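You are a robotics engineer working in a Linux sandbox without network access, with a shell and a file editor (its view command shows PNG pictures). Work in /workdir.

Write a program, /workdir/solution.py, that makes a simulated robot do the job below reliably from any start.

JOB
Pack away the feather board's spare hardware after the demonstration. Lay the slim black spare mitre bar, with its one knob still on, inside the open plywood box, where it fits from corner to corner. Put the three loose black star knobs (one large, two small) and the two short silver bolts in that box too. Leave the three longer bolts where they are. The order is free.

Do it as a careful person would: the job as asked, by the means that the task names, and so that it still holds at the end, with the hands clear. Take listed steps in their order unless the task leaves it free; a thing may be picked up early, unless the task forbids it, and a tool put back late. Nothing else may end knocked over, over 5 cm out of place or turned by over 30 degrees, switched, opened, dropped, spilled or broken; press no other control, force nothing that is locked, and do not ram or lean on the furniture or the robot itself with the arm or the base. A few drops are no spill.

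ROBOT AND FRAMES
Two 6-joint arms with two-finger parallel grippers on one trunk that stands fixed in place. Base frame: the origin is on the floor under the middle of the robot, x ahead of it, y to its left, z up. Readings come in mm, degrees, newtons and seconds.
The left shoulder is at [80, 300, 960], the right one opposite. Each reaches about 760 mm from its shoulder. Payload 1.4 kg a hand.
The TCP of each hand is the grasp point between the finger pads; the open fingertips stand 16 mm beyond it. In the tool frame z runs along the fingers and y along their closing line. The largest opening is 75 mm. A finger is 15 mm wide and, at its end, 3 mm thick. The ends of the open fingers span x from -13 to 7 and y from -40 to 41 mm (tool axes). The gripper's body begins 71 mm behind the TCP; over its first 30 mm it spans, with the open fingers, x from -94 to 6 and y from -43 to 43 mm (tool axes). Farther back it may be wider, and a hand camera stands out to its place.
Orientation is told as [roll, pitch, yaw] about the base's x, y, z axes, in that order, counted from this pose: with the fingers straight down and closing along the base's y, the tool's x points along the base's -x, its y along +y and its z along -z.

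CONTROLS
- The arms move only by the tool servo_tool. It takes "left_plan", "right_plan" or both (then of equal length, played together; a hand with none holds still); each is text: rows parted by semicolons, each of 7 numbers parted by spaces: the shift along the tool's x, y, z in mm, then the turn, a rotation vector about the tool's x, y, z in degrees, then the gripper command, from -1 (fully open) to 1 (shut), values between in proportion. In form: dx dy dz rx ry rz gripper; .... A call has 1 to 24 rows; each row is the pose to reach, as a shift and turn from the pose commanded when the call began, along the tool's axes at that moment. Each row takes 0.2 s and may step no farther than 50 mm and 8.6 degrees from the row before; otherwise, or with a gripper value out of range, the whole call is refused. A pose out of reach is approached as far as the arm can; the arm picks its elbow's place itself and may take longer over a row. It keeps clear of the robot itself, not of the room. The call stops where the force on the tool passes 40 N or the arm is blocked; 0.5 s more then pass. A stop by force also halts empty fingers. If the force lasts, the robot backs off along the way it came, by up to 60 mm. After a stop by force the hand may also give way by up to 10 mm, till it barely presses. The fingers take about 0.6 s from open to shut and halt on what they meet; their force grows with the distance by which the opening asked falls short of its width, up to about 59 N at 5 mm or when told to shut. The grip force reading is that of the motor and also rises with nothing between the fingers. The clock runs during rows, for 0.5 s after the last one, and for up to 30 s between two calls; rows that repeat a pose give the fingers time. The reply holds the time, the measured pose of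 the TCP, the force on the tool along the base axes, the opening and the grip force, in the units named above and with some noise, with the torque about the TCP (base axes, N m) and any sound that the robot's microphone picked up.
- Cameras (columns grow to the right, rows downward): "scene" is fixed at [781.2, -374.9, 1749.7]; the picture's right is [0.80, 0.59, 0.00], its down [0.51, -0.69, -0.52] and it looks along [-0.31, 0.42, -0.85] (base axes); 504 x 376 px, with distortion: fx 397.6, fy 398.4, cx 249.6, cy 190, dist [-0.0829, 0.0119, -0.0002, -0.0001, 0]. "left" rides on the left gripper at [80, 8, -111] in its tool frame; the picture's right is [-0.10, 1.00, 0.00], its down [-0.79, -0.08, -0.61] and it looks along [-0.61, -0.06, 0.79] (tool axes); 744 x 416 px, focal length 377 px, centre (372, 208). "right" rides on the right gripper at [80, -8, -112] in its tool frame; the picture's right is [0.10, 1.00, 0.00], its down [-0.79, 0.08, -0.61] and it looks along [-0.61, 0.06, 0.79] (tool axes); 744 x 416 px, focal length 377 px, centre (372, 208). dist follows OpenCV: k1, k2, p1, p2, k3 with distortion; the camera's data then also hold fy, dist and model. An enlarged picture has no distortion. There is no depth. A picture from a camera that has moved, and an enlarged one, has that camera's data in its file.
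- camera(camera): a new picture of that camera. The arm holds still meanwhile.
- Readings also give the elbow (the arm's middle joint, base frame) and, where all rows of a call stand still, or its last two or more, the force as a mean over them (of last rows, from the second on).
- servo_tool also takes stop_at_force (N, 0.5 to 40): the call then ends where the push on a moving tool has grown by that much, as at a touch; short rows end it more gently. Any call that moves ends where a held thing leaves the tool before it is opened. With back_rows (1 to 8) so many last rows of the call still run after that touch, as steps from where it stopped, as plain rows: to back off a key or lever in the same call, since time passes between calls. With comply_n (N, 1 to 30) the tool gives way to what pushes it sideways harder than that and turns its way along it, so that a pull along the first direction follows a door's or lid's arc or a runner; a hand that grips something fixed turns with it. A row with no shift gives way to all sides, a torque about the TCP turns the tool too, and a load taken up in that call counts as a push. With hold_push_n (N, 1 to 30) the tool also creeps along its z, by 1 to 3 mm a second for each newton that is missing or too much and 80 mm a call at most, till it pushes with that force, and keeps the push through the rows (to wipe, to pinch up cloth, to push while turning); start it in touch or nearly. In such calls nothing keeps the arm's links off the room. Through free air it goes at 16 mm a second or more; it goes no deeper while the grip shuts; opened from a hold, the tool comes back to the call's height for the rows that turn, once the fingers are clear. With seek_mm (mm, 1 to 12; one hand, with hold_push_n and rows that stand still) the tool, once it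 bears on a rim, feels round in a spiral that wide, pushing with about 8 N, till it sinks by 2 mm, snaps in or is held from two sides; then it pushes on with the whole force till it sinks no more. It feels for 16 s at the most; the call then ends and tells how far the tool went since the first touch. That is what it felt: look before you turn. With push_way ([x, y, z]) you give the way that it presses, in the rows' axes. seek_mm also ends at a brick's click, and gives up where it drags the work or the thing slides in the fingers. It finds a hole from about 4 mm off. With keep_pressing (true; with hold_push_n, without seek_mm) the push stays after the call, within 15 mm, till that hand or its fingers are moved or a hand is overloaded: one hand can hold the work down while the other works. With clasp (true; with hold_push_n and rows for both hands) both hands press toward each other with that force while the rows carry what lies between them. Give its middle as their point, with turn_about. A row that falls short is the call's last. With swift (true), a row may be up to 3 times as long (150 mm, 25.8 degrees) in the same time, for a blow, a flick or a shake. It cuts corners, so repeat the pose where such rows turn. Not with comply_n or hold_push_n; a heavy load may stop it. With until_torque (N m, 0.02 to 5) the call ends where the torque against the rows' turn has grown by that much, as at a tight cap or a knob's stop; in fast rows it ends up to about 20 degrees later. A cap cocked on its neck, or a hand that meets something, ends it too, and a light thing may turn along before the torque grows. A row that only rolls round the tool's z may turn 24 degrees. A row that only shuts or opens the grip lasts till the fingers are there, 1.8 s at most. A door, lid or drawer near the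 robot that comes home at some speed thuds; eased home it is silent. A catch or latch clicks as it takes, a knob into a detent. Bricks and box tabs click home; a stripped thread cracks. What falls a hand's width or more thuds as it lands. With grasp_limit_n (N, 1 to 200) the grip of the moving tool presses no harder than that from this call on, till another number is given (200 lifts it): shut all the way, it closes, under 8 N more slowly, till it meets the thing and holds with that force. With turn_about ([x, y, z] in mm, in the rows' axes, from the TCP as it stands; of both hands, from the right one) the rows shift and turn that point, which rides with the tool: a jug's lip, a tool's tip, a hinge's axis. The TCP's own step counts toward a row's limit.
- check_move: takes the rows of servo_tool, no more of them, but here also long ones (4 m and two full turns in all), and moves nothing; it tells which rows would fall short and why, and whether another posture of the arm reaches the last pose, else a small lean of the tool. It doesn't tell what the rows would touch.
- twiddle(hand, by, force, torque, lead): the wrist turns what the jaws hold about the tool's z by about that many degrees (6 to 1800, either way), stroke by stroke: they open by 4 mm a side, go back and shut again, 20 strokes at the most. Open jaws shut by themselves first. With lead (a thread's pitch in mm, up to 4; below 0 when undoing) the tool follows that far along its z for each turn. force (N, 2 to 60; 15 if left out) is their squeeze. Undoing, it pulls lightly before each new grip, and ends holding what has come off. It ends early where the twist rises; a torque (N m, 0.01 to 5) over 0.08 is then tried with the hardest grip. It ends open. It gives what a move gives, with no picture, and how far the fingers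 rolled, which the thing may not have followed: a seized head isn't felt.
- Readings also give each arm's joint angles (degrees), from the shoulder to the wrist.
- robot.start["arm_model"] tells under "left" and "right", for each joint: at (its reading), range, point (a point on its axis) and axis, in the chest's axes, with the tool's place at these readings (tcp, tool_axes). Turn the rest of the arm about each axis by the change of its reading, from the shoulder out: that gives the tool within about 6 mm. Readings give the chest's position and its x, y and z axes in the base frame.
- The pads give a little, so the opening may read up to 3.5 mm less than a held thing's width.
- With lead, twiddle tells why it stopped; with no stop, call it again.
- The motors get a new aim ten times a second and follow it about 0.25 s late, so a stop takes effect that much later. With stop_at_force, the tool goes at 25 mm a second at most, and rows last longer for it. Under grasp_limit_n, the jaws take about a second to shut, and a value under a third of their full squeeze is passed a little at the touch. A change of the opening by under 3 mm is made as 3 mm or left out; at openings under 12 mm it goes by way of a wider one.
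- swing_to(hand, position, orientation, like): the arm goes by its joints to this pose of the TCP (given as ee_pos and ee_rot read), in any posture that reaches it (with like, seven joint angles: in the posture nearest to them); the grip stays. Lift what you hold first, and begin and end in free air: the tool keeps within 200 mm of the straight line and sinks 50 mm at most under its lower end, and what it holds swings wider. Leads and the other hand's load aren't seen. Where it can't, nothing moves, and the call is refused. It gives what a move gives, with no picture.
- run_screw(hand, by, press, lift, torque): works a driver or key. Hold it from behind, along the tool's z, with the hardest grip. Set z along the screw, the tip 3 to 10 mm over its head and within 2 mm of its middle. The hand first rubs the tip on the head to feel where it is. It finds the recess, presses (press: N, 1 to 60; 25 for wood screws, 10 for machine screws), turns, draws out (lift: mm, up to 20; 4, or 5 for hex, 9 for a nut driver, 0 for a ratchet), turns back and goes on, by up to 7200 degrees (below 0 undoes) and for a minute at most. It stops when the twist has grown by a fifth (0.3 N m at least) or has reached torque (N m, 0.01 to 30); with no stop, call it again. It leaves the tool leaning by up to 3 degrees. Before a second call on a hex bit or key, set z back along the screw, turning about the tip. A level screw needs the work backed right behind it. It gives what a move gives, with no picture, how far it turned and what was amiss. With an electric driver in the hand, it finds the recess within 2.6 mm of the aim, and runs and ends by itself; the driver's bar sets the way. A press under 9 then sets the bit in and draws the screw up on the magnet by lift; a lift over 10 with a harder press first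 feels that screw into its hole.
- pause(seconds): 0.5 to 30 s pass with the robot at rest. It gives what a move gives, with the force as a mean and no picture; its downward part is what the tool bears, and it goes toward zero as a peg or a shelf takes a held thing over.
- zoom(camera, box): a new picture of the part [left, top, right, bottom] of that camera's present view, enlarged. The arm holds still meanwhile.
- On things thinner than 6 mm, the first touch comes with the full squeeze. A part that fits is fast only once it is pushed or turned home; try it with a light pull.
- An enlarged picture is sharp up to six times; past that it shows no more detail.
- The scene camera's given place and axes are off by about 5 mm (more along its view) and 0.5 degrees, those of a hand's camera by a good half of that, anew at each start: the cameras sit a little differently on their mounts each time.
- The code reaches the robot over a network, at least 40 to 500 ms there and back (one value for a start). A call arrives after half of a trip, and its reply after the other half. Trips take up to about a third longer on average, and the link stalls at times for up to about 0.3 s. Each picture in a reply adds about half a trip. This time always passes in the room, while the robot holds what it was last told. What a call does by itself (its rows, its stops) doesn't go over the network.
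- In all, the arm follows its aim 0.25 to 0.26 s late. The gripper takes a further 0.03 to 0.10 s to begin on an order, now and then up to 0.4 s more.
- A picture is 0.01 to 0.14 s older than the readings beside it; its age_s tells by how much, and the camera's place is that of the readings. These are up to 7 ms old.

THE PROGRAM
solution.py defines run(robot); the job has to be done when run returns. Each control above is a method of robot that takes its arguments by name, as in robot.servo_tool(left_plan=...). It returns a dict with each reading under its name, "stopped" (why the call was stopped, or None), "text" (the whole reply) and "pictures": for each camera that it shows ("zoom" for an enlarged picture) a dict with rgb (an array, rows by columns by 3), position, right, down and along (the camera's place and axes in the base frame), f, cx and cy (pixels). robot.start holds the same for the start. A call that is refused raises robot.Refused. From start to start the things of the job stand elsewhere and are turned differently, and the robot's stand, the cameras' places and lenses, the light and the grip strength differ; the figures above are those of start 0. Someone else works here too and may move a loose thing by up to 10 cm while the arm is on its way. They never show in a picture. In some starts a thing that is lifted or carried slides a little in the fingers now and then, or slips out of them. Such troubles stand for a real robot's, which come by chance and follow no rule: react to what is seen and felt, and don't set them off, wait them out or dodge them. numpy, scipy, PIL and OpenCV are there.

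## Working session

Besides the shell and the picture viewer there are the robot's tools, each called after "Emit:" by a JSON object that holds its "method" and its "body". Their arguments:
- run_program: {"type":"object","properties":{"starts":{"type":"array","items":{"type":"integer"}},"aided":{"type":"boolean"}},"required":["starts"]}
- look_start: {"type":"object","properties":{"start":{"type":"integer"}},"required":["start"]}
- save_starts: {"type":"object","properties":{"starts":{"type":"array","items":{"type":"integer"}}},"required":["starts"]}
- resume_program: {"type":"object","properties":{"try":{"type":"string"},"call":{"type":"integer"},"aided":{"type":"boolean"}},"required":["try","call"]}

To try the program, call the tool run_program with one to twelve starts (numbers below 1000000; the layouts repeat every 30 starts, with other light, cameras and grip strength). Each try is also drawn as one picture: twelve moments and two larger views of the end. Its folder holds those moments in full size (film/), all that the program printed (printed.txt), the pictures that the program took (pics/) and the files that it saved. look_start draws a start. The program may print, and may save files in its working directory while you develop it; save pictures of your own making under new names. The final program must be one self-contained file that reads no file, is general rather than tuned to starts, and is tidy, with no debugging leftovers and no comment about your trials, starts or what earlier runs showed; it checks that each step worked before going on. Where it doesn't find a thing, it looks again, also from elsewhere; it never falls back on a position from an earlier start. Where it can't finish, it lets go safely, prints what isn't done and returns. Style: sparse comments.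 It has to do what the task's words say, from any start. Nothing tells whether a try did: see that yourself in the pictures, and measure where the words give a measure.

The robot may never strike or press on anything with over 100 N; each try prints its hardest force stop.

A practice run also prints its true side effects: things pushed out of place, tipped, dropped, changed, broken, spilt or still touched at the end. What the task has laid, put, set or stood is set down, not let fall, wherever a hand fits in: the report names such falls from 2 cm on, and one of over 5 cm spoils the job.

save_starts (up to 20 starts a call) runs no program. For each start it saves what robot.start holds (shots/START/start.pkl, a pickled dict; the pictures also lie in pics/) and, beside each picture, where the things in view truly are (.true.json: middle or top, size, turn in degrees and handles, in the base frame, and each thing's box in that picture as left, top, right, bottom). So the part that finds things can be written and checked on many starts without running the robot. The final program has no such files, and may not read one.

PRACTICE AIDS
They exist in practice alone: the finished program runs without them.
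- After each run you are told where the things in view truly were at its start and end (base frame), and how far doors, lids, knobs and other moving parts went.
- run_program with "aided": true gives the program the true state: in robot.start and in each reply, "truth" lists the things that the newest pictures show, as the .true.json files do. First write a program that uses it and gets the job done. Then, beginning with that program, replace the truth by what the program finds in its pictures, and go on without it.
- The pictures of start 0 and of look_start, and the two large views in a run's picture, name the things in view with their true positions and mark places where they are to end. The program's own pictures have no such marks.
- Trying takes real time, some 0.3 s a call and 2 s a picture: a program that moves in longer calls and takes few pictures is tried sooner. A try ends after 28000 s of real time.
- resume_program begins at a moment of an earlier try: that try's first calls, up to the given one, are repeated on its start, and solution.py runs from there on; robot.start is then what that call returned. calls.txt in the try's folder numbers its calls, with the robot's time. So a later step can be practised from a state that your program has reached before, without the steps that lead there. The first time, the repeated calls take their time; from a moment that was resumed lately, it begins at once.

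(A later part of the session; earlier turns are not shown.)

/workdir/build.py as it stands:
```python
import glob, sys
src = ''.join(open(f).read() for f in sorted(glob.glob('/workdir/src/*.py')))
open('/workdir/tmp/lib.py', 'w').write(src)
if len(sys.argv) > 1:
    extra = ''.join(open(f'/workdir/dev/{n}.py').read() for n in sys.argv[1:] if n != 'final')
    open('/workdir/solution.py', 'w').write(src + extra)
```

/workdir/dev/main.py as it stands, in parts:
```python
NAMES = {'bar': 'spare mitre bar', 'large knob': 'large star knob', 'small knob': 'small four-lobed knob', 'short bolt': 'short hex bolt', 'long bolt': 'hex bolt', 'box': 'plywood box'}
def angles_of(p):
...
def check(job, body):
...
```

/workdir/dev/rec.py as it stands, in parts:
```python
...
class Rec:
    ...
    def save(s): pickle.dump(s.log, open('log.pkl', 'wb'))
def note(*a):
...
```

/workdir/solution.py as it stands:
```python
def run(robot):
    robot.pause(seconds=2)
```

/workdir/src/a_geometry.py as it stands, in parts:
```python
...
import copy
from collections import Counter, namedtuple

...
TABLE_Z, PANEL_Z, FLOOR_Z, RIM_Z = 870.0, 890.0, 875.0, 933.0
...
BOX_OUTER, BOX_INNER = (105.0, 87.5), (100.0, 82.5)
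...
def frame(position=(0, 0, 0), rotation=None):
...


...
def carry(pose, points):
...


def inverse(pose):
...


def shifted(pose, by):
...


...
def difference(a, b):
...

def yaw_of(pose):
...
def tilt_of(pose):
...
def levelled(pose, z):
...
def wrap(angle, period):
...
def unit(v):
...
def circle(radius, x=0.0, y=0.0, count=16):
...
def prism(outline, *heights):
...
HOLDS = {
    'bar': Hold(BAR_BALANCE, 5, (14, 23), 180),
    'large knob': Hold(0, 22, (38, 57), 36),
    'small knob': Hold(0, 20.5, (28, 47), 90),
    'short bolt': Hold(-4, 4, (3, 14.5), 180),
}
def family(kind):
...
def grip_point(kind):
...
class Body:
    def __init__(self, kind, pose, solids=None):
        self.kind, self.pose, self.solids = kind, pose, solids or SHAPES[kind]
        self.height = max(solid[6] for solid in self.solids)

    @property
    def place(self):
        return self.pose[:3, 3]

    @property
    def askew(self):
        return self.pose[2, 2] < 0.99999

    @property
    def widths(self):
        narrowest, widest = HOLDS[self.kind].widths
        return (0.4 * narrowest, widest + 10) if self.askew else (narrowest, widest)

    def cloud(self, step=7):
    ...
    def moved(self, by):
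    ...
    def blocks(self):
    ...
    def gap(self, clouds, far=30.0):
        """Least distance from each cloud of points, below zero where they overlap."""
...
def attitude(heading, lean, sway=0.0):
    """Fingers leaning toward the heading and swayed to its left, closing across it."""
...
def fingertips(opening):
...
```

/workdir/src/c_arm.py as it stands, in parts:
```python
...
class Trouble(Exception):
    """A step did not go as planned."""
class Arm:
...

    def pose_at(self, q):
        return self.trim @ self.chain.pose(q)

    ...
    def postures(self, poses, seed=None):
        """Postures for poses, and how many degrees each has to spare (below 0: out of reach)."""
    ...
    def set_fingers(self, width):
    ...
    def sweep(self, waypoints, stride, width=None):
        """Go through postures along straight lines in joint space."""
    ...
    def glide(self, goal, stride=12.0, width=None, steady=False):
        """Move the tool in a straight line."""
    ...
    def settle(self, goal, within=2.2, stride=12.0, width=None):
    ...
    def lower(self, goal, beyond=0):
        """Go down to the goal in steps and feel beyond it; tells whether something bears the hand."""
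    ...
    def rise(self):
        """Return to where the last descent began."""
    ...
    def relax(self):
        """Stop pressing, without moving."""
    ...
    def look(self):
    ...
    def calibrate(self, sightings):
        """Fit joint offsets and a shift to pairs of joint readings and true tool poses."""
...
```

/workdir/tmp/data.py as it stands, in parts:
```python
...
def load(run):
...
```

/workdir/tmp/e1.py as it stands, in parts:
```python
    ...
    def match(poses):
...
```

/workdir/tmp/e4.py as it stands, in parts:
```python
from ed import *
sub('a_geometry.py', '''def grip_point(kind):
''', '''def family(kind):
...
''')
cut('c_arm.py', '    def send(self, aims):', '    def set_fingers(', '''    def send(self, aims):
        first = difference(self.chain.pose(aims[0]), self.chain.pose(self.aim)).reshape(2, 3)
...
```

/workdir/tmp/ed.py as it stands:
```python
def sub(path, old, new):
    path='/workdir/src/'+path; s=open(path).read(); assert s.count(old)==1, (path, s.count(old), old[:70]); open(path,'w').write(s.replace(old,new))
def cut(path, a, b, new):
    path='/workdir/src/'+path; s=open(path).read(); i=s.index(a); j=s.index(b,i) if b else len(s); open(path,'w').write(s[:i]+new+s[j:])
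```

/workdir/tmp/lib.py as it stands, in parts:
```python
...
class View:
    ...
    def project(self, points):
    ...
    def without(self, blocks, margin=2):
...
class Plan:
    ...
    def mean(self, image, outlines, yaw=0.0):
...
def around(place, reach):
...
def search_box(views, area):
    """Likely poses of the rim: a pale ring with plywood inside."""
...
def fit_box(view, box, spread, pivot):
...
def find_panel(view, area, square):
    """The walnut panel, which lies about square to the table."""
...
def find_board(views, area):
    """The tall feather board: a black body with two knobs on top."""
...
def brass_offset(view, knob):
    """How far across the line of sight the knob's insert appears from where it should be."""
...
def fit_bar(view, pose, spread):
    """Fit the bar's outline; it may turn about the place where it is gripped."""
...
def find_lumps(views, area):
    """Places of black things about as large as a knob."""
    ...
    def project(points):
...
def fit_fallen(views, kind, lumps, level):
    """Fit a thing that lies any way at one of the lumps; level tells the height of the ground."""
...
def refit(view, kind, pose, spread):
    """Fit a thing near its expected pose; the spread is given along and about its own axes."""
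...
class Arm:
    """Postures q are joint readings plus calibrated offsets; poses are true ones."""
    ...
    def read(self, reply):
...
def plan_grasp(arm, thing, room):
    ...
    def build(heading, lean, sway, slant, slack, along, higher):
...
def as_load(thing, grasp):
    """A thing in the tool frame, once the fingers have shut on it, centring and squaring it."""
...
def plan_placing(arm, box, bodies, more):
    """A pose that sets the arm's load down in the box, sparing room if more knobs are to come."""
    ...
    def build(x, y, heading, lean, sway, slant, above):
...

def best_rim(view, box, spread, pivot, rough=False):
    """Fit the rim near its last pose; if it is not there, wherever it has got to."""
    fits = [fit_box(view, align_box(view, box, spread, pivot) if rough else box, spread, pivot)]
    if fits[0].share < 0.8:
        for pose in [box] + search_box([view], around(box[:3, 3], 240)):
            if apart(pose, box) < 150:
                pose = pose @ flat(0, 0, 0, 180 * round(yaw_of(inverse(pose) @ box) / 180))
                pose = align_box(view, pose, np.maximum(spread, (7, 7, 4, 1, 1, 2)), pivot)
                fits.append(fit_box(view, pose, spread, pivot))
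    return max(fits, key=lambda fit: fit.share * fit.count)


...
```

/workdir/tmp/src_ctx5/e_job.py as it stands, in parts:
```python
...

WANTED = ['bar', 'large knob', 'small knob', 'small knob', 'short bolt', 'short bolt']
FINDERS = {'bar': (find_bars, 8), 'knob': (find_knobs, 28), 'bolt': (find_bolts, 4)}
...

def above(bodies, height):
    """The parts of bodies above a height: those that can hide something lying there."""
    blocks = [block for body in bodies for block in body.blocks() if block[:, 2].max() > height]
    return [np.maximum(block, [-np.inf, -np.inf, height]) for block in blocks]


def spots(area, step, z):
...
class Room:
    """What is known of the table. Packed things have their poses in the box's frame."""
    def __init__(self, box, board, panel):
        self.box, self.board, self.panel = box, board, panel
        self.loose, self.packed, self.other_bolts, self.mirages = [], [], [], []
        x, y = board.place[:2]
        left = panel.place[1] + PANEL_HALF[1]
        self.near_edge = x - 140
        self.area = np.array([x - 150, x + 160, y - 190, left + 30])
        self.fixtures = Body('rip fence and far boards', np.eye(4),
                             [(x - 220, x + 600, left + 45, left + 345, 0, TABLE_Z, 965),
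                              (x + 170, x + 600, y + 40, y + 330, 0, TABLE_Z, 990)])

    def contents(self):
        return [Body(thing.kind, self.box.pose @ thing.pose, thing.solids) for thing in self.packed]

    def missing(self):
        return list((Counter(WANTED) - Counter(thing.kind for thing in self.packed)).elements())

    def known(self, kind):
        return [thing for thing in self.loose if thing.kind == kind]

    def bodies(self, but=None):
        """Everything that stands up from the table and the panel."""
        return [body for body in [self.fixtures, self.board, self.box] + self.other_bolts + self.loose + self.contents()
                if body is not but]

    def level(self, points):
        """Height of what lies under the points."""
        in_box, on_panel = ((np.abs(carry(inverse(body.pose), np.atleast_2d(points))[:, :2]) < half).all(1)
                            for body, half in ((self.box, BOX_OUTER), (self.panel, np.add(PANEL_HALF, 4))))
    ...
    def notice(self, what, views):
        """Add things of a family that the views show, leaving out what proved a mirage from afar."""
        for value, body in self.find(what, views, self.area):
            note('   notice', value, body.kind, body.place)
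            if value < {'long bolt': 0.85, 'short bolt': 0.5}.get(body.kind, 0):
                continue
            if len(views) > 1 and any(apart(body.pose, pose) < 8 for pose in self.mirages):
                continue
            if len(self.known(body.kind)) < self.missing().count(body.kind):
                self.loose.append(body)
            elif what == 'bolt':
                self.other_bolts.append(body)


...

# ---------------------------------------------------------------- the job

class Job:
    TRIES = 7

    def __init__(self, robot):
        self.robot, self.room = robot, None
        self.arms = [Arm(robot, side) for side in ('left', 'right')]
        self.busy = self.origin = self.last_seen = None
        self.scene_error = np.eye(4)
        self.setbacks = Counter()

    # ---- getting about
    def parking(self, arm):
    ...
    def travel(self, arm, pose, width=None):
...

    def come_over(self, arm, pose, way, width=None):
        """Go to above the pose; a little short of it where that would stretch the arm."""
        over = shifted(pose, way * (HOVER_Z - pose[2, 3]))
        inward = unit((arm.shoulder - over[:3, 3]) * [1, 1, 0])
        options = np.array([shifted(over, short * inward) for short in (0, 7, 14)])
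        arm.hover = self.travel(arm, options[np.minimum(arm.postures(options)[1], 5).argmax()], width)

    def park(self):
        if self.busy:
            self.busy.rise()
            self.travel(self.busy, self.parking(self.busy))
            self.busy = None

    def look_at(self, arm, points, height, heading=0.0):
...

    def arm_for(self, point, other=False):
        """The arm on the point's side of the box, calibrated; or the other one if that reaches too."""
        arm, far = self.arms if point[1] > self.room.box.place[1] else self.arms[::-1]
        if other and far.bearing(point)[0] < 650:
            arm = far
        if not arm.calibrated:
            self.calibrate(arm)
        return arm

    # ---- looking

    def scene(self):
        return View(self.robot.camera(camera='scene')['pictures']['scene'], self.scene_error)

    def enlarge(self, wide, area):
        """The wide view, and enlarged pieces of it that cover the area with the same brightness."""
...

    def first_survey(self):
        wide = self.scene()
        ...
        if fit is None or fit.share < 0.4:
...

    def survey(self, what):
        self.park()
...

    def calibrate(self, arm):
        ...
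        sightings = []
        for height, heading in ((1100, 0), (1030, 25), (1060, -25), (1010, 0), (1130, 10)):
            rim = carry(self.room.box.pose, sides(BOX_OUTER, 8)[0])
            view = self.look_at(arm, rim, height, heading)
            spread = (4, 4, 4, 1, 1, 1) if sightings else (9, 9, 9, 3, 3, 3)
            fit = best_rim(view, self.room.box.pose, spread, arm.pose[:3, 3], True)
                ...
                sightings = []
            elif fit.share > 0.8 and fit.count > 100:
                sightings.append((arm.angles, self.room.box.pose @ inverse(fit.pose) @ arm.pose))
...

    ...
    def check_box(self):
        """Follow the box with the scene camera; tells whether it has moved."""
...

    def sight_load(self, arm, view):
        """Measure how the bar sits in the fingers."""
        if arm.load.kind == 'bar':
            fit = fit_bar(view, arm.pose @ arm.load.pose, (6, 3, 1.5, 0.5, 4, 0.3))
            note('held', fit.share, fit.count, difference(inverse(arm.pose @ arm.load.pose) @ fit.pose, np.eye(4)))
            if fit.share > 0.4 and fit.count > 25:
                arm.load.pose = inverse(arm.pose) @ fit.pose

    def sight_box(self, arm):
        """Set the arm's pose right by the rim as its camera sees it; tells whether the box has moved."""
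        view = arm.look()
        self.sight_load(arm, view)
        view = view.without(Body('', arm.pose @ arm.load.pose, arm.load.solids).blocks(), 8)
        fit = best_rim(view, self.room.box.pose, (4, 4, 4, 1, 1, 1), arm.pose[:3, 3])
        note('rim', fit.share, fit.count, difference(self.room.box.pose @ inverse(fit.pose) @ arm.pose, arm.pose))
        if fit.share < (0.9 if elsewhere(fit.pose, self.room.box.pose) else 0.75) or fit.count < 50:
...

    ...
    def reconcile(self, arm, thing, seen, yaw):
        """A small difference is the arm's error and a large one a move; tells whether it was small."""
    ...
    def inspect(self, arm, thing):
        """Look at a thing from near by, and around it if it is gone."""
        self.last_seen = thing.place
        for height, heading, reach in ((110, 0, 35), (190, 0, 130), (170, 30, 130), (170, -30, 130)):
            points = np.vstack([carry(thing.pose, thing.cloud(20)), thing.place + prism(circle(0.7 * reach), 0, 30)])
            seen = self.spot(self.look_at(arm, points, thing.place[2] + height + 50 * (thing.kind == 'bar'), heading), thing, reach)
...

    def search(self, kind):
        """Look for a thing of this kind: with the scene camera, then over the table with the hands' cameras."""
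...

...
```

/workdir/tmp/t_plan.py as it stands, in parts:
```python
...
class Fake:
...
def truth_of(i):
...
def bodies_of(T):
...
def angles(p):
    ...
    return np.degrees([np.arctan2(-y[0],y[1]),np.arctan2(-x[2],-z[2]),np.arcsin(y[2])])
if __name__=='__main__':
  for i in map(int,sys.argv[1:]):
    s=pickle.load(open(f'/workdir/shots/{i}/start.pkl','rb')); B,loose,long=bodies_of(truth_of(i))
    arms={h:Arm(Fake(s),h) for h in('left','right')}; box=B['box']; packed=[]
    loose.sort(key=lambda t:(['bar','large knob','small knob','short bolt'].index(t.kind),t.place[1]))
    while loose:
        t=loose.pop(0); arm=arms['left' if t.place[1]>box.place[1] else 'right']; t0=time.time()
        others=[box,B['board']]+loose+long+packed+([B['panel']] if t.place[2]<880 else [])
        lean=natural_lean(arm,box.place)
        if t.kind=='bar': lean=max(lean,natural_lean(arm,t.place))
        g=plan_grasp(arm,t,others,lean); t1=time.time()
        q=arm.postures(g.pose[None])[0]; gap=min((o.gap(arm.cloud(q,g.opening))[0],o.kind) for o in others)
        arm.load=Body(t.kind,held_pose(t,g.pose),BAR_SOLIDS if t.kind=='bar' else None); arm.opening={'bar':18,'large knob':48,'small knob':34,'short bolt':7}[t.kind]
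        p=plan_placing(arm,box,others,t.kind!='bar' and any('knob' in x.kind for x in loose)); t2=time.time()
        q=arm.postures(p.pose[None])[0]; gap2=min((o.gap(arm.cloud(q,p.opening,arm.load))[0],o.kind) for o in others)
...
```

```bash
cd /workdir && cat > tmp/e5.py <<'EOF'
from ed import *
cut('e_job.py', "WANTED = [", "def above(", '''WANTED = {'bar': 1, 'knob': 3, 'bolt': 2}
FINDERS = {'bar': (find_bars, 8), 'knob': (find_knobs, 28), 'bolt': (find_bolts, 4)}
IN_REACH = (330, 800, -480, 520)


''')
sub('e_job.py', '''self.loose, self.packed, self.other_bolts, self.mirages = [], [], [], []''',
 '''self.loose, self.packed, self.other_bolts, self.snags, self.mirages = [], [], [], [], []''')
cut('e_job.py', "    def contents(self):", "    def bodies(", '''    def contents(self):
        return [thing.moved(self.box.pose) for thing in self.packed + self.snags]

    def missing(self, what):
        return WANTED[what] - sum(family(thing.kind) == what for thing in self.packed)

    def known(self, what):
        return [thing for thing in self.loose if family(thing.kind) == what]

    def in_box(self, thing):
        points = thing.moved(inverse(self.box.pose)).points()
        return (np.abs(points[:, :2]) < np.add(BOX_INNER, 8)).all() and points[:, 2].max() < 10

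    def stow(self, thing):
        self.packed.append(thing.moved(inverse(self.box.pose)))

''')
sub('e_job.py', '''            if len(self.known(body.kind)) < self.missing().count(body.kind):
''', '''            if body.kind in HOLDS and len(self.known(what)) < self.missing(what):
''')
sub('e_job.py', '''        self.setbacks = Counter()
''', '''        self.setbacks = 0
''')
sub('e_job.py', '''        self.busy = self.origin = self.last_seen = None
''', '''        self.busy = self.origin = self.last_seen = self.bungler = None
''')
cut('e_job.py', "    def come_over(", "    def park(", '''    def come_over(self, arm, move, width=None):
        """Go to above the move's pose; a little short of it where that would stretch the arm."""
        over = shifted(move.pose, move.rise * move.way)
        inward = unit((arm.shoulder - over[:3, 3]) * [1, 1, 0])
        options = np.array([shifted(over, short * inward) for short in (0, 7, 14)])
        arm.hover = self.travel(arm, options[np.minimum(arm.postures(options)[1], 5).argmax()], width)

''')
cut('e_job.py', "    def arm_for(", "    # ---- looking", '''    def arm_for(self, point, thing=None):
        """The arm on the point's side of the box, calibrated; for an awkward thing the handier one."""
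        arm, far = self.arms if point[1] > self.room.box.place[1] else self.arms[::-1]
        if thing and (thing.askew or self.setbacks > 1):
            arm = min(arm, far, key=lambda arm: plan_grasp(arm, thing, self.room).cost + 25 * (arm is far)
                      + 100 * (arm is self.bungler and self.setbacks > 2))
        if not arm.calibrated:
            self.calibrate(arm)
        return arm

''')
cut('e_job.py', "    def first_survey(", "    def survey(", '''    def overviews(self):
        """Views of the whole table: from the scene camera, then from each hand."""
        for _ in range(2):
            yield self.scene()
        for arm in self.arms:
            for pose in frame((330, arm.shoulder[1] / 2, 1200), attitude(0, 0)), self.parking(arm):
                view = arm.look()
                arm.sweep(arm.postures(pose[None])[0], 32)
            yield view

    def find_box(self, view):
        fits = [fit_box(view, pose, (20, 20, 20, 0.4, 0.4, 3), pose[:3, 3]) for pose in search_box([view], IN_REACH)]
        fit = max(fits, key=lambda fit: fit.share, default=None)
        if fit and fit.share > 0.4:
            # The rim's known height tells the camera's error along its view.
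            ray = fit.pose[:3, 3] - view.pose[:3, 3]
            error = frame(ray * (RIM_Z - fit.pose[2, 3]) / ray[2])
            view.pose = error @ view.pose
            if view.lens is not None:
                self.scene_error = error @ self.scene_error
            return Body('box', levelled(error @ fit.pose, RIM_Z))

    def first_survey(self):
        box = board = panel = scene = None
        for view in self.overviews():
            box, views = box or self.find_box(view), [view]
            if view.lens is not None:
                scene = views = self.enlarge(view, (370, 740, -440, 480))
            board = board or find_board(views, (400, 900, -450, 0))
            if box and board:
                clear = view.without([np.vstack(above([box], PANEL_Z))] + board.blocks())
                if panel := find_panel(clear, (300, 1000, -100, 600), yaw_of(board.pose)):
                    break
        else:
            raise Trouble(f'the {"panel" if box and board else "tall feather board" if box else "box"} is not to be seen')
        self.room = room = Room(box, board, panel)
        for what in FINDERS:
            room.notice(what, scene[:1] if what == 'bar' else scene)
        # A long bolt half hidden by a knob looks short, so the bolts are told apart only later.
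        for bolt in room.known('bolt'):
            room.loose.remove(bolt)
            room.other_bolts.append(bolt)
        note('box', check(self, box), 'board', board.place, yaw_of(board.pose), 'panel', panel.place)

''')
sub('e_job.py', "elif fit.share > 0.8 and fit.count > 100:", "elif fit.share > 0.75 and fit.count > 100:")
sub('e_job.py', '''            view = self.look_at(arm, rim, height, heading)
            spread''', '''            view = self.look_at(arm, rim, height, heading).without(above(self.room.loose, RIM_Z), 6)
            spread''')
cut('e_job.py', "    def sight_load(", "    def sight_box(", '''    def sight_load(self, arm, view):
        """Measure how the bar sits in the fingers."""
        if arm.load.kind == 'bar':
            pose = arm.pose @ arm.load.pose
            fit = fit_bar(view, pose, (6, 3, 1.5, 0.5, 4, 0.3))
            note('held', fit.share, fit.count, difference(inverse(pose) @ fit.pose, np.eye(4)), arm.opening)
            if self.origin.thing.askew or fit.share < 0.45 or fit.count < 25:
                value, rough = refit(view, 'bar', pose, (9, 3, 3, 20 if self.origin.thing.askew else 3, 5, 3))
                note('held refit', value, difference(inverse(pose) @ rough, np.eye(4)), check_pose(self, rough))
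                pose = rough if value > 0.3 else pose
                fit = fit_bar(view, pose, (3, 2, 2, 2, 2, 1))
                note('held again', fit.share, fit.count, check_pose(self, fit.pose))
            arm.load.pose = inverse(arm.pose) @ (fit.pose if fit.share > 0.45 and fit.count > 25 else pose)

''')
sub('e_job.py', "view.without(Body('', arm.pose @ arm.load.pose, arm.load.solids).blocks(), 8)", "view.without(arm.load.moved(arm.pose).blocks(), 8)")
sub('e_job.py', "points = np.vstack([carry(thing.pose, thing.cloud(20)), thing.place", "points = np.vstack([thing.points(20), thing.place")
sub('e_job.py', '''        self.last_seen = thing.place
        for height''', '''        for height''')
cut('e_job.py', "    def search(", None, '''    def examine(self, what):
        """Look for a dark thing that may lie any way: with the scene camera, then from three sides with a hand's."""
        if what == 'bolt':
            return
        room, kinds = self.room, [kind for kind in HOLDS if family(kind) == what]
        self.park()
        hiding = [block for body in [room.board, room.fixtures] + room.loose + room.contents() for block in body.blocks()]
        wide, *pieces = [view.without(hiding) for view in self.enlarge(self.scene(), room.area)]
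        lumps = find_lumps([wide] + pieces, room.area)
        for _ in range(4):
            if not len(lumps):
                return
            rough = fit_fallen([wide], kinds[0], lumps, room.level)[1]
            seeds = carry(rough.pose, np.array([[88, 0, 30], [0, 0, 5], [-60, 0, 5]] if what == 'bar' else [[0, 0, 18]]))
            middle, arm = seeds.mean(0), self.arm_for(seeds[0])
            points = middle + prism(circle(100 if what == 'bar' else 45), -20, 20)
            views = [min(pieces, key=lambda piece: np.abs(piece.project(middle) / piece.size - 0.5).max())]
            views += [self.look_at(arm, points, 1075 if what == 'bar' else 1030, heading).without(hiding)
                      for heading in (-35, 35, 0)]
            value, thing = max((fit_fallen(views, kind, seeds, room.level) for kind in kinds), key=lambda pair: pair[0])
            note('examined', value, thing.kind, check_pose(self, thing.pose, thing.kind), 'in box', room.in_box(thing))
            if value > 0.28 and min(body.gap(thing.points()[None])[0] for body in (room.board, room.fixtures)) > -10:
                floor = room.level(thing.place)[0]
                if room.in_box(thing):
                    room.stow(thing)
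                elif tilt_of(thing.pose) < 8 and abs(thing.place[2] - floor) < 8 and self.setbacks < 3:
                    room.loose.append(Body(thing.kind, levelled(thing.pose, floor)))
                else:
                    room.loose.append(thing)
                return
            distances = np.linalg.norm(lumps - seeds[0], axis=1)
            lumps = lumps[distances > max(distances.min(), 30)]

    def scan(self, what):
        """Look over the table with the hands' cameras."""
        room = self.room
        x0, _, y0, y1 = room.area
        patches = [(x0 + 85, y) for y in (y0 + 90, y0 + 230, y1 - 130, y1 - 300)]
        if self.last_seen is not None:
            patches.insert(0, np.clip(self.last_seen[:2], (x0 + 60, y0 + 60), (x0 + 200, y1 - 60)))
        for middle in patches:
            for heading in (0, 30, -30):
                if not room.known(what):
                    points = spots(around(middle, 91), 45, PANEL_Z)
                    room.notice(what, [self.look_at(self.arm_for(middle), points, 1085, heading)])

    def search(self, what):
        """Look for a thing of this family until one is found, in the box or outside it."""
        missing = self.room.missing(what)
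        for way in (self.examine, self.survey, self.scan) if self.setbacks else (self.survey, self.examine, self.scan):
            way(what)
            if self.room.known(what) or self.room.missing(what) < missing:
                return
        self.setbacks += 2
        raise Trouble(f'no {what} is to be seen')

    # ---- handling

    def aim(self, arm, thing, pose):
        """The grasp pose, set right by another look at the thing."""
        view, before = arm.look(), thing.pose
        if thing.askew:
            value, seen = refit(view, thing.kind, thing.pose, (5, 5, 5, 3, 3, 3))
            spot, found = carry(np.array([before, seen]), grip_point(thing.kind)[None])[:, 0]
            note('aim askew', value, found - spot)
            if value > 0.2:
                ray = unit(spot - view.pose[:3, 3])
                arm.trim = shifted(arm.trim, np.cross(ray, np.cross(ray, found - spot)))
                return pose
        elif family(thing.kind) == 'knob':
            error = brass_offset(view, thing)
            note('aim', error)
            if np.linalg.norm(error) < 10:
                arm.trim = shifted(arm.trim, -error)
                return pose
        elif seen := self.spot(view, thing, 25):
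            turned = wrap(yaw_of(seen.pose) - yaw_of(before), 180)
            note('aim', seen.place - thing.place, turned, check(self, seen))
            bar_turn = turned * (thing.kind == 'bar')
            if self.reconcile(arm, thing, seen, yaw_of(before) + bar_turn) and max(abs(turned) / 25, abs(bar_turn) / 8) < 1:
                return thing.pose @ inverse(before) @ pose
        elif thing.kind == 'short bolt':
            return pose
        raise Trouble(f'the {thing.kind} has moved')

    def pick(self, arm, thing):
        room, (narrowest, widest) = self.room, thing.widths
        move = pose, way, _, opening, cost = plan_grasp(arm, thing, room)
        note('grasp', thing.kind, check(self, thing), 'cost', round(cost), angles_of(pose), opening, arm.postures(pose[None])[1])
        if cost > 400:
            raise Trouble(f'the {arm.side} hand cannot get at the {thing.kind}')
        self.come_over(arm, move, opening)
        arm.settle(shifted(pose, 32 * way), 3)
        pose = self.aim(arm, thing, pose)
        arm.settle(shifted(pose, 30 * way))
        tips = carry(pose, fingertips(opening))
        if (tips[:, 2] - (room.level(tips) if thing.askew else thing.place[2])).min() > 2.5:
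            if arm.lower(pose):
                raise Trouble(f'the fingers meet something at the {thing.kind}')
            arm.settle(pose, 2.5)
            sink = 0
        else:
            if not arm.lower(pose, 24) or arm.pose[2, 3] > pose[2, 3] + 12:
                raise Trouble(f'the fingers do not get down beside the {thing.kind}')
            arm.relax()
            note('touched', difference(arm.pose, pose))
            arm.trim = shifted(arm.trim, [0, 0, pose[2, 3] - 0.7 - arm.pose[2, 3]])
            sink = (opening - HOLDS[thing.kind].widths[0]) / 2 * abs(pose[2, 1])
        arm.glide(shifted(arm.pose, [0, 0, -sink]), width=0, steady=True)
        arm.set_fingers(0)
        note('gripped', arm.opening, difference(arm.pose, pose))
        if not narrowest <= arm.opening <= widest:
            arm.set_fingers(opening)
            raise Trouble(f'the fingers missed the {thing.kind}')
        arm.load, self.origin = as_load(thing, arm.pose), Origin(thing, move._replace(pose=arm.pose))
        room.loose.remove(thing)
        arm.glide(shifted(arm.pose, 12 * way), 4)
        arm.rise()
        self.sight_load(arm, arm.look())

    def release(self, arm, opening):
        arm.relax()
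        if arm.empty:
            raise Trouble(f'the {arm.load.kind} has left the fingers')
        thing = arm.load.moved(arm.pose)
        arm.set_fingers(opening)
        arm.load = None
        return thing

    def place(self, arm):
        room, kind = self.room, arm.load.kind
        more = kind != 'bar' and room.missing('knob') > 1
        move = pose, way, _, opening, cost = plan_placing(arm, room.box, room.bodies() + [room.panel], more)
        resting = pose @ arm.load.pose
        note('placing', kind, 'cost', round(cost), angles_of(pose), (inverse(room.box.pose) @ resting)[:3, 3], arm.postures(pose[None])[1])
        if cost > 600:
            raise Trouble(f'the {arm.side} hand finds no room for the {kind}')
        self.come_over(arm, move)
        for height in (RIM_Z + 9, RIM_Z + 7):
            if self.sight_box(arm):
                raise Trouble('the box has moved')
            pose = resting @ inverse(arm.load.pose)
            arm.settle(shifted(pose, way * (height - FLOOR_Z)))
        arm.lower(pose, 4 if kind == 'short bolt' else 20)
        note('down', difference(arm.pose, pose))
        if arm.pose[2, 3] > pose[2, 3] + 16:
            if kind != 'bar':
                room.snags.append(Body('snag', inverse(room.box.pose) @ levelled(resting, FLOOR_Z), [(0, 0, 0, 0, 5, 0, 20)]))
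            raise Trouble(f'the {kind} does not go down into the box')
        thing = self.release(arm, opening)
        thing = Body(kind, levelled(thing.pose, FLOOR_Z) if kind != 'bar' or tilt_of(thing.pose) < 20 else thing.pose)
        room.stow(thing)
        arm.rise()
        note('placed', check(self, thing))
        if kind != 'short bolt':
            self.confirm(arm, thing)

    def confirm(self, arm, thing):
        """Check that a dark thing lies where it was set down; if it is not seen there, look for it."""
        room, what = self.room, family(thing.kind)
        entry = room.packed.pop()
        view = arm.look().without(above(room.bodies(), FLOOR_Z + 12))
        value, pose = refit(view, thing.kind, thing.pose, (5, 5, 3, 25, 5, 3) if thing.askew else (5, 5, 2, 2, 2, 2 if what == 'bar' else 20))
        note('confirm', value, check_pose(self, pose, thing.kind), room.in_box(Body(thing.kind, pose)))
        before = len(room.loose + room.packed)
        try:
            if value < 0.2 or not room.in_box(Body(thing.kind, pose)):
                self.examine(what)
        finally:
            if len(room.loose + room.packed) == before:
                room.packed.append(entry)

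    def put_back(self, arm):
        thing, move = self.origin
        self.come_over(arm, move)
        arm.lower(move.pose, 20)
        self.release(arm, move.opening)
        self.room.loose.append(thing)
        arm.rise()

    def pack(self, what):
        """Take a thing of this family into the box, unless it turns out to lie there."""
        room = self.room
        if not (self.busy and self.busy.load):
            if not room.known(what):
                self.search(what)
            side = self.busy.shoulder[1] if self.busy else 1
            thing = max(room.known(what), default=None,
                        key=lambda thing: (thing.askew, thing.kind == 'large knob', thing.place[1] * side))
            if thing is None:
                return
            arm, self.last_seen = self.arm_for(thing.place, thing), thing.place
            try:
                if not thing.askew:
                    self.inspect(arm, thing)
                self.check_box()
                self.pick(arm, thing)
            except Trouble:
                self.bungler = arm
                if thing in room.loose and what != 'bolt' and (thing.askew or self.setbacks):
                    room.loose.remove(thing)
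                raise
        self.place(self.busy)

    def recover(self, keep):
        """Find out whether the load is still held and get the hand up; put the load back unless it is to be kept."""
        arm = self.busy
        for _ in range(3):
            try:
                if arm and arm.load:
                    arm.set_fingers(0)
                    if arm.empty:
                        self.last_seen, arm.load = arm.pose[:3, 3], None
                if arm:
                    arm.rise()
                    if arm.load and not keep:
                        self.put_back(arm)
                return self.check_box()
            except Trouble as trouble:
                note('TROUBLE in recovery', trouble)
                print('Setback:', trouble)

    def work(self):
        for arm in self.arms:
            arm.glide(shifted(arm.pose, [0, 0, 95]), 25)
            arm.sweep(arm.postures(self.parking(arm)[None])[0], 32)
        self.first_survey()
        for what in WANTED:
            self.setbacks, self.last_seen = 0, None
            while (missing := self.room.missing(what)) and self.setbacks < self.TRIES:
                try:
                    self.pack(what)
                    self.setbacks = 0 if self.room.missing(what) < missing else self.setbacks + 1
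                except (Trouble, ValueError) as trouble:
                    note('TROUBLE', trouble if isinstance(trouble, Trouble) else traceback.format_exc())
                    print('Setback:', trouble)
                    self.setbacks += 1
                    self.recover(self.setbacks not in (4, self.TRIES))
        self.park()


def run(robot):
    job = Job(robot)
    try:
        job.work()
    except Trouble as trouble:
        note('TROUBLE at the top', trouble)
        print('Stopped:', trouble)
    missing = {what: job.room.missing(what) if job.room else count for what, count in WANTED.items()}
    left = ', '.join(f'{count} {what}' + 's' * (count > 1) for what, count in missing.items() if count)
    note('END', left)
    print(f'Not done, not seen to be in the box: {left}.' if left else 'The bar, three knobs and two short bolts are in the box.')
''')
sub('e_job.py', '''# ---------------------------------------------------------------- the job

''', '''# ---------------------------------------------------------------- the job

Origin = namedtuple('Origin', 'thing move')


''')
sub('e_job.py', "TRIES = 7", "TRIES = 9")
sub('c_arm.py', '''    def pose_at(self, q):''', '''    @property
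    def empty(self):
        return self.opening < 2.5

    def pose_at(self, q):''')
sub('a_geometry.py', 'from collections import Counter, namedtuple', 'from collections import namedtuple')
EOF
cd tmp && python3 e5.py && cd .. && python3 - <<'EOF'
import pickle,glob
log=pickle.load(open('/workdir/runs/020_start63/log.pkl','rb'))
for n in (42,50):
    for k in range(n,n+8):
        if log[k][2].get('truth'):
            print(k,log[k][0],log[k][1]); 
            for t in log[k][2]['truth']:
                if 'mitre' in t['name'] or 'threaded' in t['name']: print(t)
            break
print({k:(v if k!='rgb' else 0) for k,v in log[0][2]['pictures']['left'].items()})
EOF
```

```text
42 camera {'camera': 'left'}
{'name': 'spare mitre bar', 'centre': [562.0, 197.0, 987.0], 'size': [215.0, 19.0, 56.0], 'yaw': 144.0, 'tilt': 1, 'foot_top_z': [958.0, 1016.0]}
{'name': 'threaded star knob', 'centre': [490.0, 247.0, 988.0], 'size': [53.0, 50.0, 26.0], 'yaw': 144.0, 'tilt': 1, 'foot_top_z': [974.0, 1001.0], 'handles': [[491.0, 247.0, 993.0]]}
50 camera {'camera': 'left'}
{'name': 'spare mitre bar', 'centre': [574.0, 67.0, 915.0], 'size': [215.0, 19.0, 56.0], 'yaw': 121.0, 'tilt': 177, 'foot_top_z': [884.0, 947.0]}
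{'name': 'threaded star knob', 'centre': [528.0, 142.0, 918.0], 'size': [53.0, 50.0, 26.0], 'yaw': 121.0, 'tilt': 177, 'foot_top_z': [903.0, 933.0], 'handles': [[528.0, 142.0, 913.0]]}
{'position': array([ 316.1,  307.6, 1004.8]), 'right': array([0.1055, 0.9944, 0.0047]), 'down': array([ 0.7923, -0.0869,  0.604 ]), 'along': array([ 0.601, -0.06 , -0.797]), 'f': 377.3, 'cx': 372.0, 'cy': 208.0, 'age_s': 0.02, 'rgb': 0}
```

```bash
cd /workdir && cat > tmp/e6.py <<'EOF'
from ed import *
sub('e_job.py', '''        """Views of the whole table: from the scene camera, then from each hand."""
        for _ in range(2):
            yield self.scene()
''', '''        """Views of the whole table, each with whether it is the scene camera's; the hands' come last."""
        for _ in range(2):
            yield self.scene(), True
''')
sub('e_job.py', "            yield view\n", "            yield view, False\n")
cut('e_job.py', "    def find_box(", "    def first_survey(", "")
sub('e_job.py', '''        for view in self.overviews():
            box, views = box or self.find_box(view), [view]
            if view.lens is not None:
                scene = views = self.enlarge(view, (370, 740, -440, 480))
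            board = board or find_board(views, (400, 900, -450, 0))
''', '''        for view, fixed in self.overviews():
            if box is None and (rim := find_rim(view)) is not None:
                # The rim's known height tells the camera's error along its view.
                ray = rim[:3, 3] - view.pose[:3, 3]
                error = frame(ray * (RIM_Z - rim[2, 3]) / ray[2])
                box, view.pose = Body('box', levelled(error @ rim, RIM_Z)), error @ view.pose
                self.scene_error = error if fixed else self.scene_error
            if fixed:
                scene = self.enlarge(view, (370, 740, -440, 480))
            board = board or find_board(scene if fixed else [view], (400, 900, -450, 0))
''')
sub('e_job.py', '''def best_rim(''', '''def find_rim(view):
    fits = [fit_box(view, pose, (20, 20, 20, 0.4, 0.4, 3), pose[:3, 3]) for pose in search_box([view], IN_REACH)]
    fit = max(fits, key=lambda fit: fit.share, default=None)
    return fit.pose if fit and fit.share > 0.4 else None


def best_rim(''')
cut('e_job.py', "    def search(", "    # ---- handling", '''    def search(self, what):
        """Look for one more thing of this family, which after a mishap may lie any way, also in the box."""
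        room = self.room
        before, mishap = room.count(), self.lost or self.setbacks
        for way in (self.examine, self.survey, self.scan) if mishap else (self.survey, self.examine, self.scan):
            way(what)
            if room.count() > before:
                self.lost = False
                return
        if not room.known(what):
            self.setbacks += 2
            raise Trouble(f'no {what} is to be seen')

''')
sub('e_job.py', '''    def in_box(self, thing):''', '''    def count(self):
        return len(self.loose) + len(self.packed)

    def in_box(self, thing):''')
sub('e_job.py', "before = len(room.loose + room.packed)", "before = room.count()")
sub('e_job.py', "if len(room.loose + room.packed) == before:", "if room.count() == before:")
sub('e_job.py', '''            if not room.known(what):
                self.search(what)
''', '''            if self.lost or not room.known(what):
                self.search(what)
''')
sub('e_job.py', "self.last_seen, arm.load = arm.pose[:3, 3], None", "self.last_seen, self.lost, arm.load = arm.pose[:3, 3], True, None")
sub('e_job.py', "        self.setbacks = 0\n", "        self.setbacks, self.lost = 0, False\n")
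sub('e_job.py', "self.setbacks, self.last_seen = 0, None", "self.setbacks, self.lost, self.last_seen = 0, False, None")
sub('e_job.py', '''        hiding = [block for body in [room.board, room.fixtures] + room.loose + room.contents() for block in body.blocks()]
''', '''        others = room.contents() + (room.loose if what == 'knob' or self.setbacks < 3 else [])
        hiding = [block for body in [room.board, room.fixtures] + others for block in body.blocks()]
''')
EOF
cd tmp && python3 e6.py && cd .. && python3 - <<'EOF'
import re
s=open('/workdir/dev/main.py').read()
i=s.index('def run(robot):')
s=s[:i]+'''def check_pose(job, pose, kind='bar'):
    T = [t for e in job.robot.log[::-1][:1] for t in (e[2].get('truth') or []) if 'centre' in t]
    mid = carry(pose, np.array([[0, 0, 28. if kind == 'bar' else 14.5], [88, 0, 28]]))
    near = lambda names, p: min([t for t in T if t['name'] in names], key=lambda t: np.linalg.norm(p - t['centre']), default=None)
    t = near([NAMES[kind]] if kind == 'bar' else [NAMES['large knob'], NAMES['small knob']], mid[0]); k = near(['threaded star knob'], mid[1])
    s = f'{mid[0].round()} tilt {tilt_of(pose):.0f}'
    if t: s += f"/{t['tilt']} err {(mid[0] - t['centre']).round()}"
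    if k and kind == 'bar': s += f" knob {(mid[1] - k['centre']).round()}"
    return s
_run = run
def run(robot):
    global note
    robot = Rec(robot); plain = note
    note = lambda *a: plain(f'[{len(robot.log) - 1}]', *[round(float(x), 2) if isinstance(x, (float, np.floating)) else x for x in a])
    looks, jobs = [], []; plain_look = Arm.look; plain_init = Job.__init__
    def init(job, robot): jobs.append(job); plain_init(job, robot)
    def look(arm):
        v = plain_look(arm); r = jobs[0].room; pack = lambda b: b and (b.kind, b.pose.copy())
        if r: looks.append(dict(n=len(robot.log) - 1, side=arm.side, view={**v.__dict__, 'rgb': v.rgb.astype(np.uint8)}, pose=arm.pose, opening=arm.opening, load=pack(arm.load), box=pack(r.box), board=pack(r.board), panel=pack(r.panel),
                          loose=[pack(b) for b in r.loose], packed=[pack(b) for b in r.packed], other_bolts=[pack(b) for b in r.other_bolts], truth=robot.log[-1][2].get('truth')))
        return v
    Arm.look = look; Job.__init__ = init
    try: _run(robot)
    except Exception: note(traceback.format_exc())
    robot.save(); pickle.dump(looks, open('looks.pkl', 'wb'))
'''
open('/workdir/dev/main.py','w').write(s)
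open('/workdir/dev/drop.py','w').write('''

# emulated slips for trying the recovery: things are dropped once, on the way to the box
_place, _dropped = Job.place, set()
def place(job, arm):
    kind = arm.load.kind; key = (family(kind), job.room.missing(family(kind)))
    rng = np.random.default_rng(int(abs(job.robot.start['left_ee_pos'][0]) * 1000) + 7 * list(WANTED).index(key[0]) + key[1])
    if key not in _dropped and key[0] in DROP and rng.random() < CHANCE:
        _dropped.add(key)
        share = rng.uniform(*SHARE)
        pose, way, rise, opening, cost = plan_placing(arm, job.room.box, job.room.bodies() + [job.room.panel], True)
        if share > 0.1:
            q = arm.postures(shifted(pose, way * rise)[None])[0][0]
            arm.hover = job.travel(arm, arm.pose_at(arm.q + share * (q - arm.q)))
        note('DROP', kind, share, (arm.pose @ arm.load.pose)[:3, 3])
        arm.set_fingers(min(arm.opening + 14, 75)); arm.set_fingers(0)
        truth = job.robot.camera(camera='scene').get('truth') or []
        note('FELL', [(t['centre'], t.get('tilt'), t.get('foot_top_z')) for t in truth if t['name'] == NAMES[kind] and 'centre' in t])
        raise Trouble('emulated slip')
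    _place(job, arm)
Job.place = place
''')
open('/workdir/build.py','w').write('''import glob, sys, re
src = ''.join(open(f).read() for f in sorted(glob.glob('/workdir/src/*.py')))
open('/workdir/tmp/lib.py', 'w').write(src + '\\ndef note(*a): pass\\ncheck = check_pose = angles_of = note\\n')
if sys.argv[1:] == ['final']:
    final = ''.join(l for l in src.splitlines(True) if not re.match(r'\\s*note\\(', l))
    compile(final, 'solution.py', 'exec'); assert 'note(' not in final
    open('/workdir/solution.py', 'w').write(final)
elif len(sys.argv) > 1:
    open('/workdir/solution.py', 'w').write(src + ''.join(open(f'/workdir/dev/{n}.py').read() for n in sys.argv[1:]))
''')
s=open('/workdir/tmp/t_plan.py').read()
i=s.index("if __name__")
s=s[:i]+'''if __name__=='__main__':
  for i in map(int,sys.argv[1:]):
    s=pickle.load(open(f'/workdir/shots/{i}/start.pkl','rb')); B,loose,long=bodies_of(truth_of(i))
    arms={h:Arm(Fake(s),h) for h in('left','right')}; box=B['box']; room=Room(box,B['board'],B['panel']); room.loose=loose; room.other_bolts=long
    loose.sort(key=lambda t:(['bar','large knob','small knob','short bolt'].index(t.kind),t.place[1]))
    while loose:
        t=loose[0]; arm=arms['left' if t.place[1]>box.place[1] else 'right']
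        g=plan_grasp(arm,t,room); loose.pop(0); others=room.bodies()+[room.panel]
        arm.load=as_load(t,g.pose); arm.opening={'bar':18,'large knob':48,'small knob':34,'short bolt':7}[t.kind]
        p=plan_placing(arm,box,others,t.kind!='bar' and any('knob' in x.kind for x in loose))
        fin=p.pose@arm.load.pose
        if max(g.cost,p.cost)>float(os.environ.get('C',35)): print(i,f" {t.kind:10s} {arm.side[0]} pick {g.cost:5.1f} {angles(g.pose).round()} o{g.opening:.0f} z{g.pose[2,3]:.0f}+{g.rise:.0f} along {(inverse(t.pose)@g.pose)[0,3]:.0f} | put {p.cost:5.1f} {angles(p.pose).round()} at {(inverse(box.pose)@fin)[:2,3].round()} z{fin[2,3]-875:.0f}+{p.rise:.0f} tilt {tilt_of(fin):.0f}",flush=True)
        room.stow(Body(t.kind,levelled(fin,FLOOR_Z))); arm.load=None
'''
open('/workdir/tmp/t_plan.py','w').write(s)
EOF
python3 build.py final && python3 build.py rec main && cd tmp && C=0 python3 t_plan.py 0 29 && cat ../shots/*/pics/000_*.json 2>/dev/null | grep -o '"model": *"[^"]*"' | sort | uniq -c
```

```text
0  bar        l pick   5.3 [-36.  35.   1.] o32 z908+72 along 25 | put   9.2 [-54.  36.   3.] at [-1. -3.] z3+85 tilt 3
0  large knob l pick   1.0 [-14.  34.  -1.] o75 z915+65 along 4 | put  18.1 [-2. 37. -2.] at [ 25. -35.] z1+80 tilt 4
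0  small knob r pick   1.2 [12. 22. -2.] o64 z894+86 along -0 | put  12.5 [ 1. 19.  3.] at [ 2. 46.] z1+80 tilt 4
0  small knob l pick   1.7 [29. 35.  3.] o64 z913+67 along -1 | put   5.5 [-30.  36.  -5.] at [-53.  14.] z1+81 tilt 5
0  short bolt r pick   6.8 [-84.  10.   5.] o36 z889+91 along -6 | put  16.9 [-11.  28.  -8.] at [-69. -30.] z13+80 tilt 21
0  short bolt l pick   2.8 [-68.  15.   1.] o36 z908+72 along 0 | put  22.6 [15. 42. -1.] at [ 67. -18.] z15+80 tilt 27
29  bar        l pick   8.8 [-36.  44.   3.] o37 z907+73 along 27 | put  34.1 [-55.  47.   8.] at [-2.  9.] z7+82 tilt 8
29  large knob l pick   1.3 [-18.  45.   0.] o75 z915+65 along 5 | put  20.7 [-16.  46.  -3.] at [49. -7.] z1+80 tilt 4
29  small knob r pick   7.8 [52. 48.  2.] o59 z892+88 along -8 | put  38.8 [15. 42. 15.] at [-19. -35.] z2+81 tilt 16
29  small knob l pick   2.1 [43. 43. -3.] o65 z912+68 along -0 | put   8.0 [-2. 45. -6.] at [-30.  30.] z1+82 tilt 6
29  short bolt r pick   2.6 [66. 25. -0.] o36 z888+92 along 3 | put  34.4 [13. 38. 17.] at [ 14. -38.] z12+80 tilt 21
29  short bolt l pick   2.9 [-68.  24.   1.] o35 z908+72 along 2 | put  27.5 [-21.  47. -14.] at [7. 7.] z19+80 tilt 27
     40 "model": "radial"
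```

Emit:
{"method": "run_program", "body": {"starts": [5], "aided": true}}

```text
start 5: the program ran to its end; ended at 497 s after 288 calls; force stops 0; side effects: none; picture: runs/026_start5/film.png
truly, at the start (base frame, mm): spare mitre bar middle [589.0, 177.0, 918.0], turned 144.0 degrees; plywood box top [510.0, -20.0, 875.0], turned 90.0 degrees; large star knob middle [577.0, 260.0, 905.0], turned 110.0 degrees; plywood box middle [510.0, -20.0, 901.0], turned 90.0 degrees; small four-lobed knob middle [561.0, -328.0, 883.0], turned -87.0 degrees; small four-lobed knob middle [468.0, 346.0, 903.0], turned 123.0 degrees; short hex bolt middle [462.0, 153.0, 894.0], turned 179.0 degrees; short hex bolt middle [452.0, -168.0, 874.0], turned -180.0 degrees; fence lock lever middle [277.0, 488.0, 772.0], turned to -0.0 degrees (shut 0.0, open 70.0); threaded star knob middle [518.0, 228.0, 918.0], turned 144.0 degrees; tall board far knob middle [570.0, -177.0, 1013.0], turned to 0.0 degrees (shut 0.0, open 270.0); tall board comb middle [696.0, -212.0, 939.0], slid to 0.0 (shut 0.0, open 9.0); tall board side knob middle [675.0, -154.0, 930.0], turned to 0.0 degrees (shut 0.0, open 270.0); walnut panel middle [627.0, 258.0, 880.0], turned 88.0 degrees; tall black feather board middle [697.0, -177.0, 944.0], turned -180.0 degrees; hold-down arm middle [672.0, -179.0, 1041.0], turned to -0.0 degrees (shut 0.0, open 60.0)
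truly, at the end (base frame, mm): spare mitre bar middle [515.0, -26.0, 903.0], turned 127.0 degrees; plywood box top [510.0, -20.0, 875.0], turned 90.0 degrees; large star knob middle [552.0, 10.0, 890.0], turned 120.0 degrees; plywood box middle [510.0, -20.0, 901.0], turned 90.0 degrees; small four-lobed knob middle [466.0, -22.0, 888.0], turned -46.0 degrees; small four-lobed knob middle [497.0, -69.0, 888.0], turned 115.0 degrees; short hex bolt middle [533.0, 6.0, 879.0], turned 136.0 degrees; short hex bolt middle [531.0, -93.0, 880.0], turned 89.0 degrees; tall board far knob middle [570.0, -177.0, 1013.0], turned to 0.0 degrees (shut 0.0, open 270.0); plywood board middle [594.0, 603.0, 879.0], turned 90.0 degrees; walnut panel middle [627.0, 258.0, 880.0], turned 88.0 degrees
truly, parts that move: fence lock lever turns from 0 (shut) to 70 (open) degrees: -0 at the start, -0 to -0 on the way, -0 at the end; tall board far knob turns from 0 (shut) to 270 (open) degrees: 0 at the start, 0 to 0 on the way, 0 at the end; tall board comb slides from 0 (shut) to 9 (open) mm: 0 at the start, 0 to 0 on the way, 0 at the end; tall board side knob turns from 0 (shut) to 270 (open) degrees: 0 at the start, 0 to 0 on the way, 0 at the end; hold-down arm turns from 0 (shut) to 60 (open) degrees: -0 at the start, -0 to -0 on the way, -0 at the end; tall board near knob turns from 0 (shut) to 270 (open) degrees: 0 at the start, 0 to 0 on the way, 0 at the end; flat board far knob turns from 0 (shut) to 270 (open) degrees: 0 at the start, 0 to 0 on the way, 0 at the end; small board magnet knob turns from 0 (shut) to 180 (open) degrees: -0 at the start, -0 to -0 on the way, -0 at the end
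The bar, three knobs and two short bolts are in the box.
```

```bash
cd /workdir && grep -E 'TROUBLE|confirm|held|gripped|examined|down|placed' runs/026_start5/notes.txt | tr -s ' ' | cut -c1-160
```

```text
[44] gripped 17.5 [-1.2 0.7 4.6 -0.3 -0.7 0. ]
[47] held 0.65 57 [-0.5 -2. -2.4 0.4 -3.7 0.2] 17.5
[49] held 0.72 63 [ 0.8 -0. -1.6 -0.1 -0.5 0.4] 17.5
[53] held 0.62 57 [ 1.2 -2.1 -0.2 -0.2 -0.9 0.5] 17.5
[64] down [ 1.6 -3.1 -6.5 -0.4 -0.6 0.1]
[67] placed [518. -26. 875.] yaw 127 err [3. 0.4] true yaw 127 tilt 0 z [875.0, 931.0]
[68] confirm 0.29 [518. -25. 903.] tilt 1/0 err [ 3. 1. -0.] knob [2. 1. 0.] True
[84] gripped 51.0 [ 0.7 -0.4 -0.2 -0. 0.2 -0.1]
[101] down [ 3.8 -1.2 0.1 -0.1 -0.7 0.1]
[104] placed [554. 5. 875.] yaw 49 err [ 2. -5.3] true yaw 120 tilt 0 z [875.0, 905.0]
[105] confirm 0.49 [557. 5. 888.] tilt 3/0 err [ 5. -5. -2.] True
[119] gripped 36.8 [ 0.4 0.1 -1.6 -0. -0.2 -0.1]
[137] down [ 2.2 -0.8 -0.5 -0.4 -0.3 -0.2]
[140] placed [497. -69. 875.] yaw 68 err [-0.3 -0.2] true yaw 115 tilt 0 z [875.0, 902.0]
[141] confirm 0.66 [506. -67. 890.] tilt 2/0 err [9. 2. 2.] True
[166] gripped 35.5 [ 1.7 2. 2.5 0.2 -0.1 0. ]
[182] down [ 0.4 1.5 0.2 0.4 -0.6 0.2]
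[185] placed [467. -25. 875.] yaw 86 err [ 0.8 -2.5] true yaw -46 tilt 0 z [875.0, 902.0]
[186] confirm 0.31 [465. -20. 889.] tilt 1/0 err [-1. 2. 1.] True
[210] gripped 4.8 [ 1. 1.4 -0.4 -0.3 -0.6 0.4]
[229] down [ 1.5 -2.8 1.3 -0.4 -0.6 0.1]
[232] placed [525. 40. 875.] yaw -172 err [-8. 33.7] true yaw 136 tilt 95 z [870.0, 889.0]
[270] gripped 4.8 [ 2.5 0.5 -0.7 0.3 -0.4 -0.4]
[284] down [ 2.6 -0.5 -0.5 -0. -0.4 0.1]
[287] placed [538. -91. 875.] yaw 168 err [7.4 2. ] true yaw 89 tilt 96 z [871.0, 889.0]
```

```bash
cd /workdir && python3 build.py final && wc solution.py && cp solution.py tmp/final_v1.py
```

```text
 1825 10475 88462 solution.py
```

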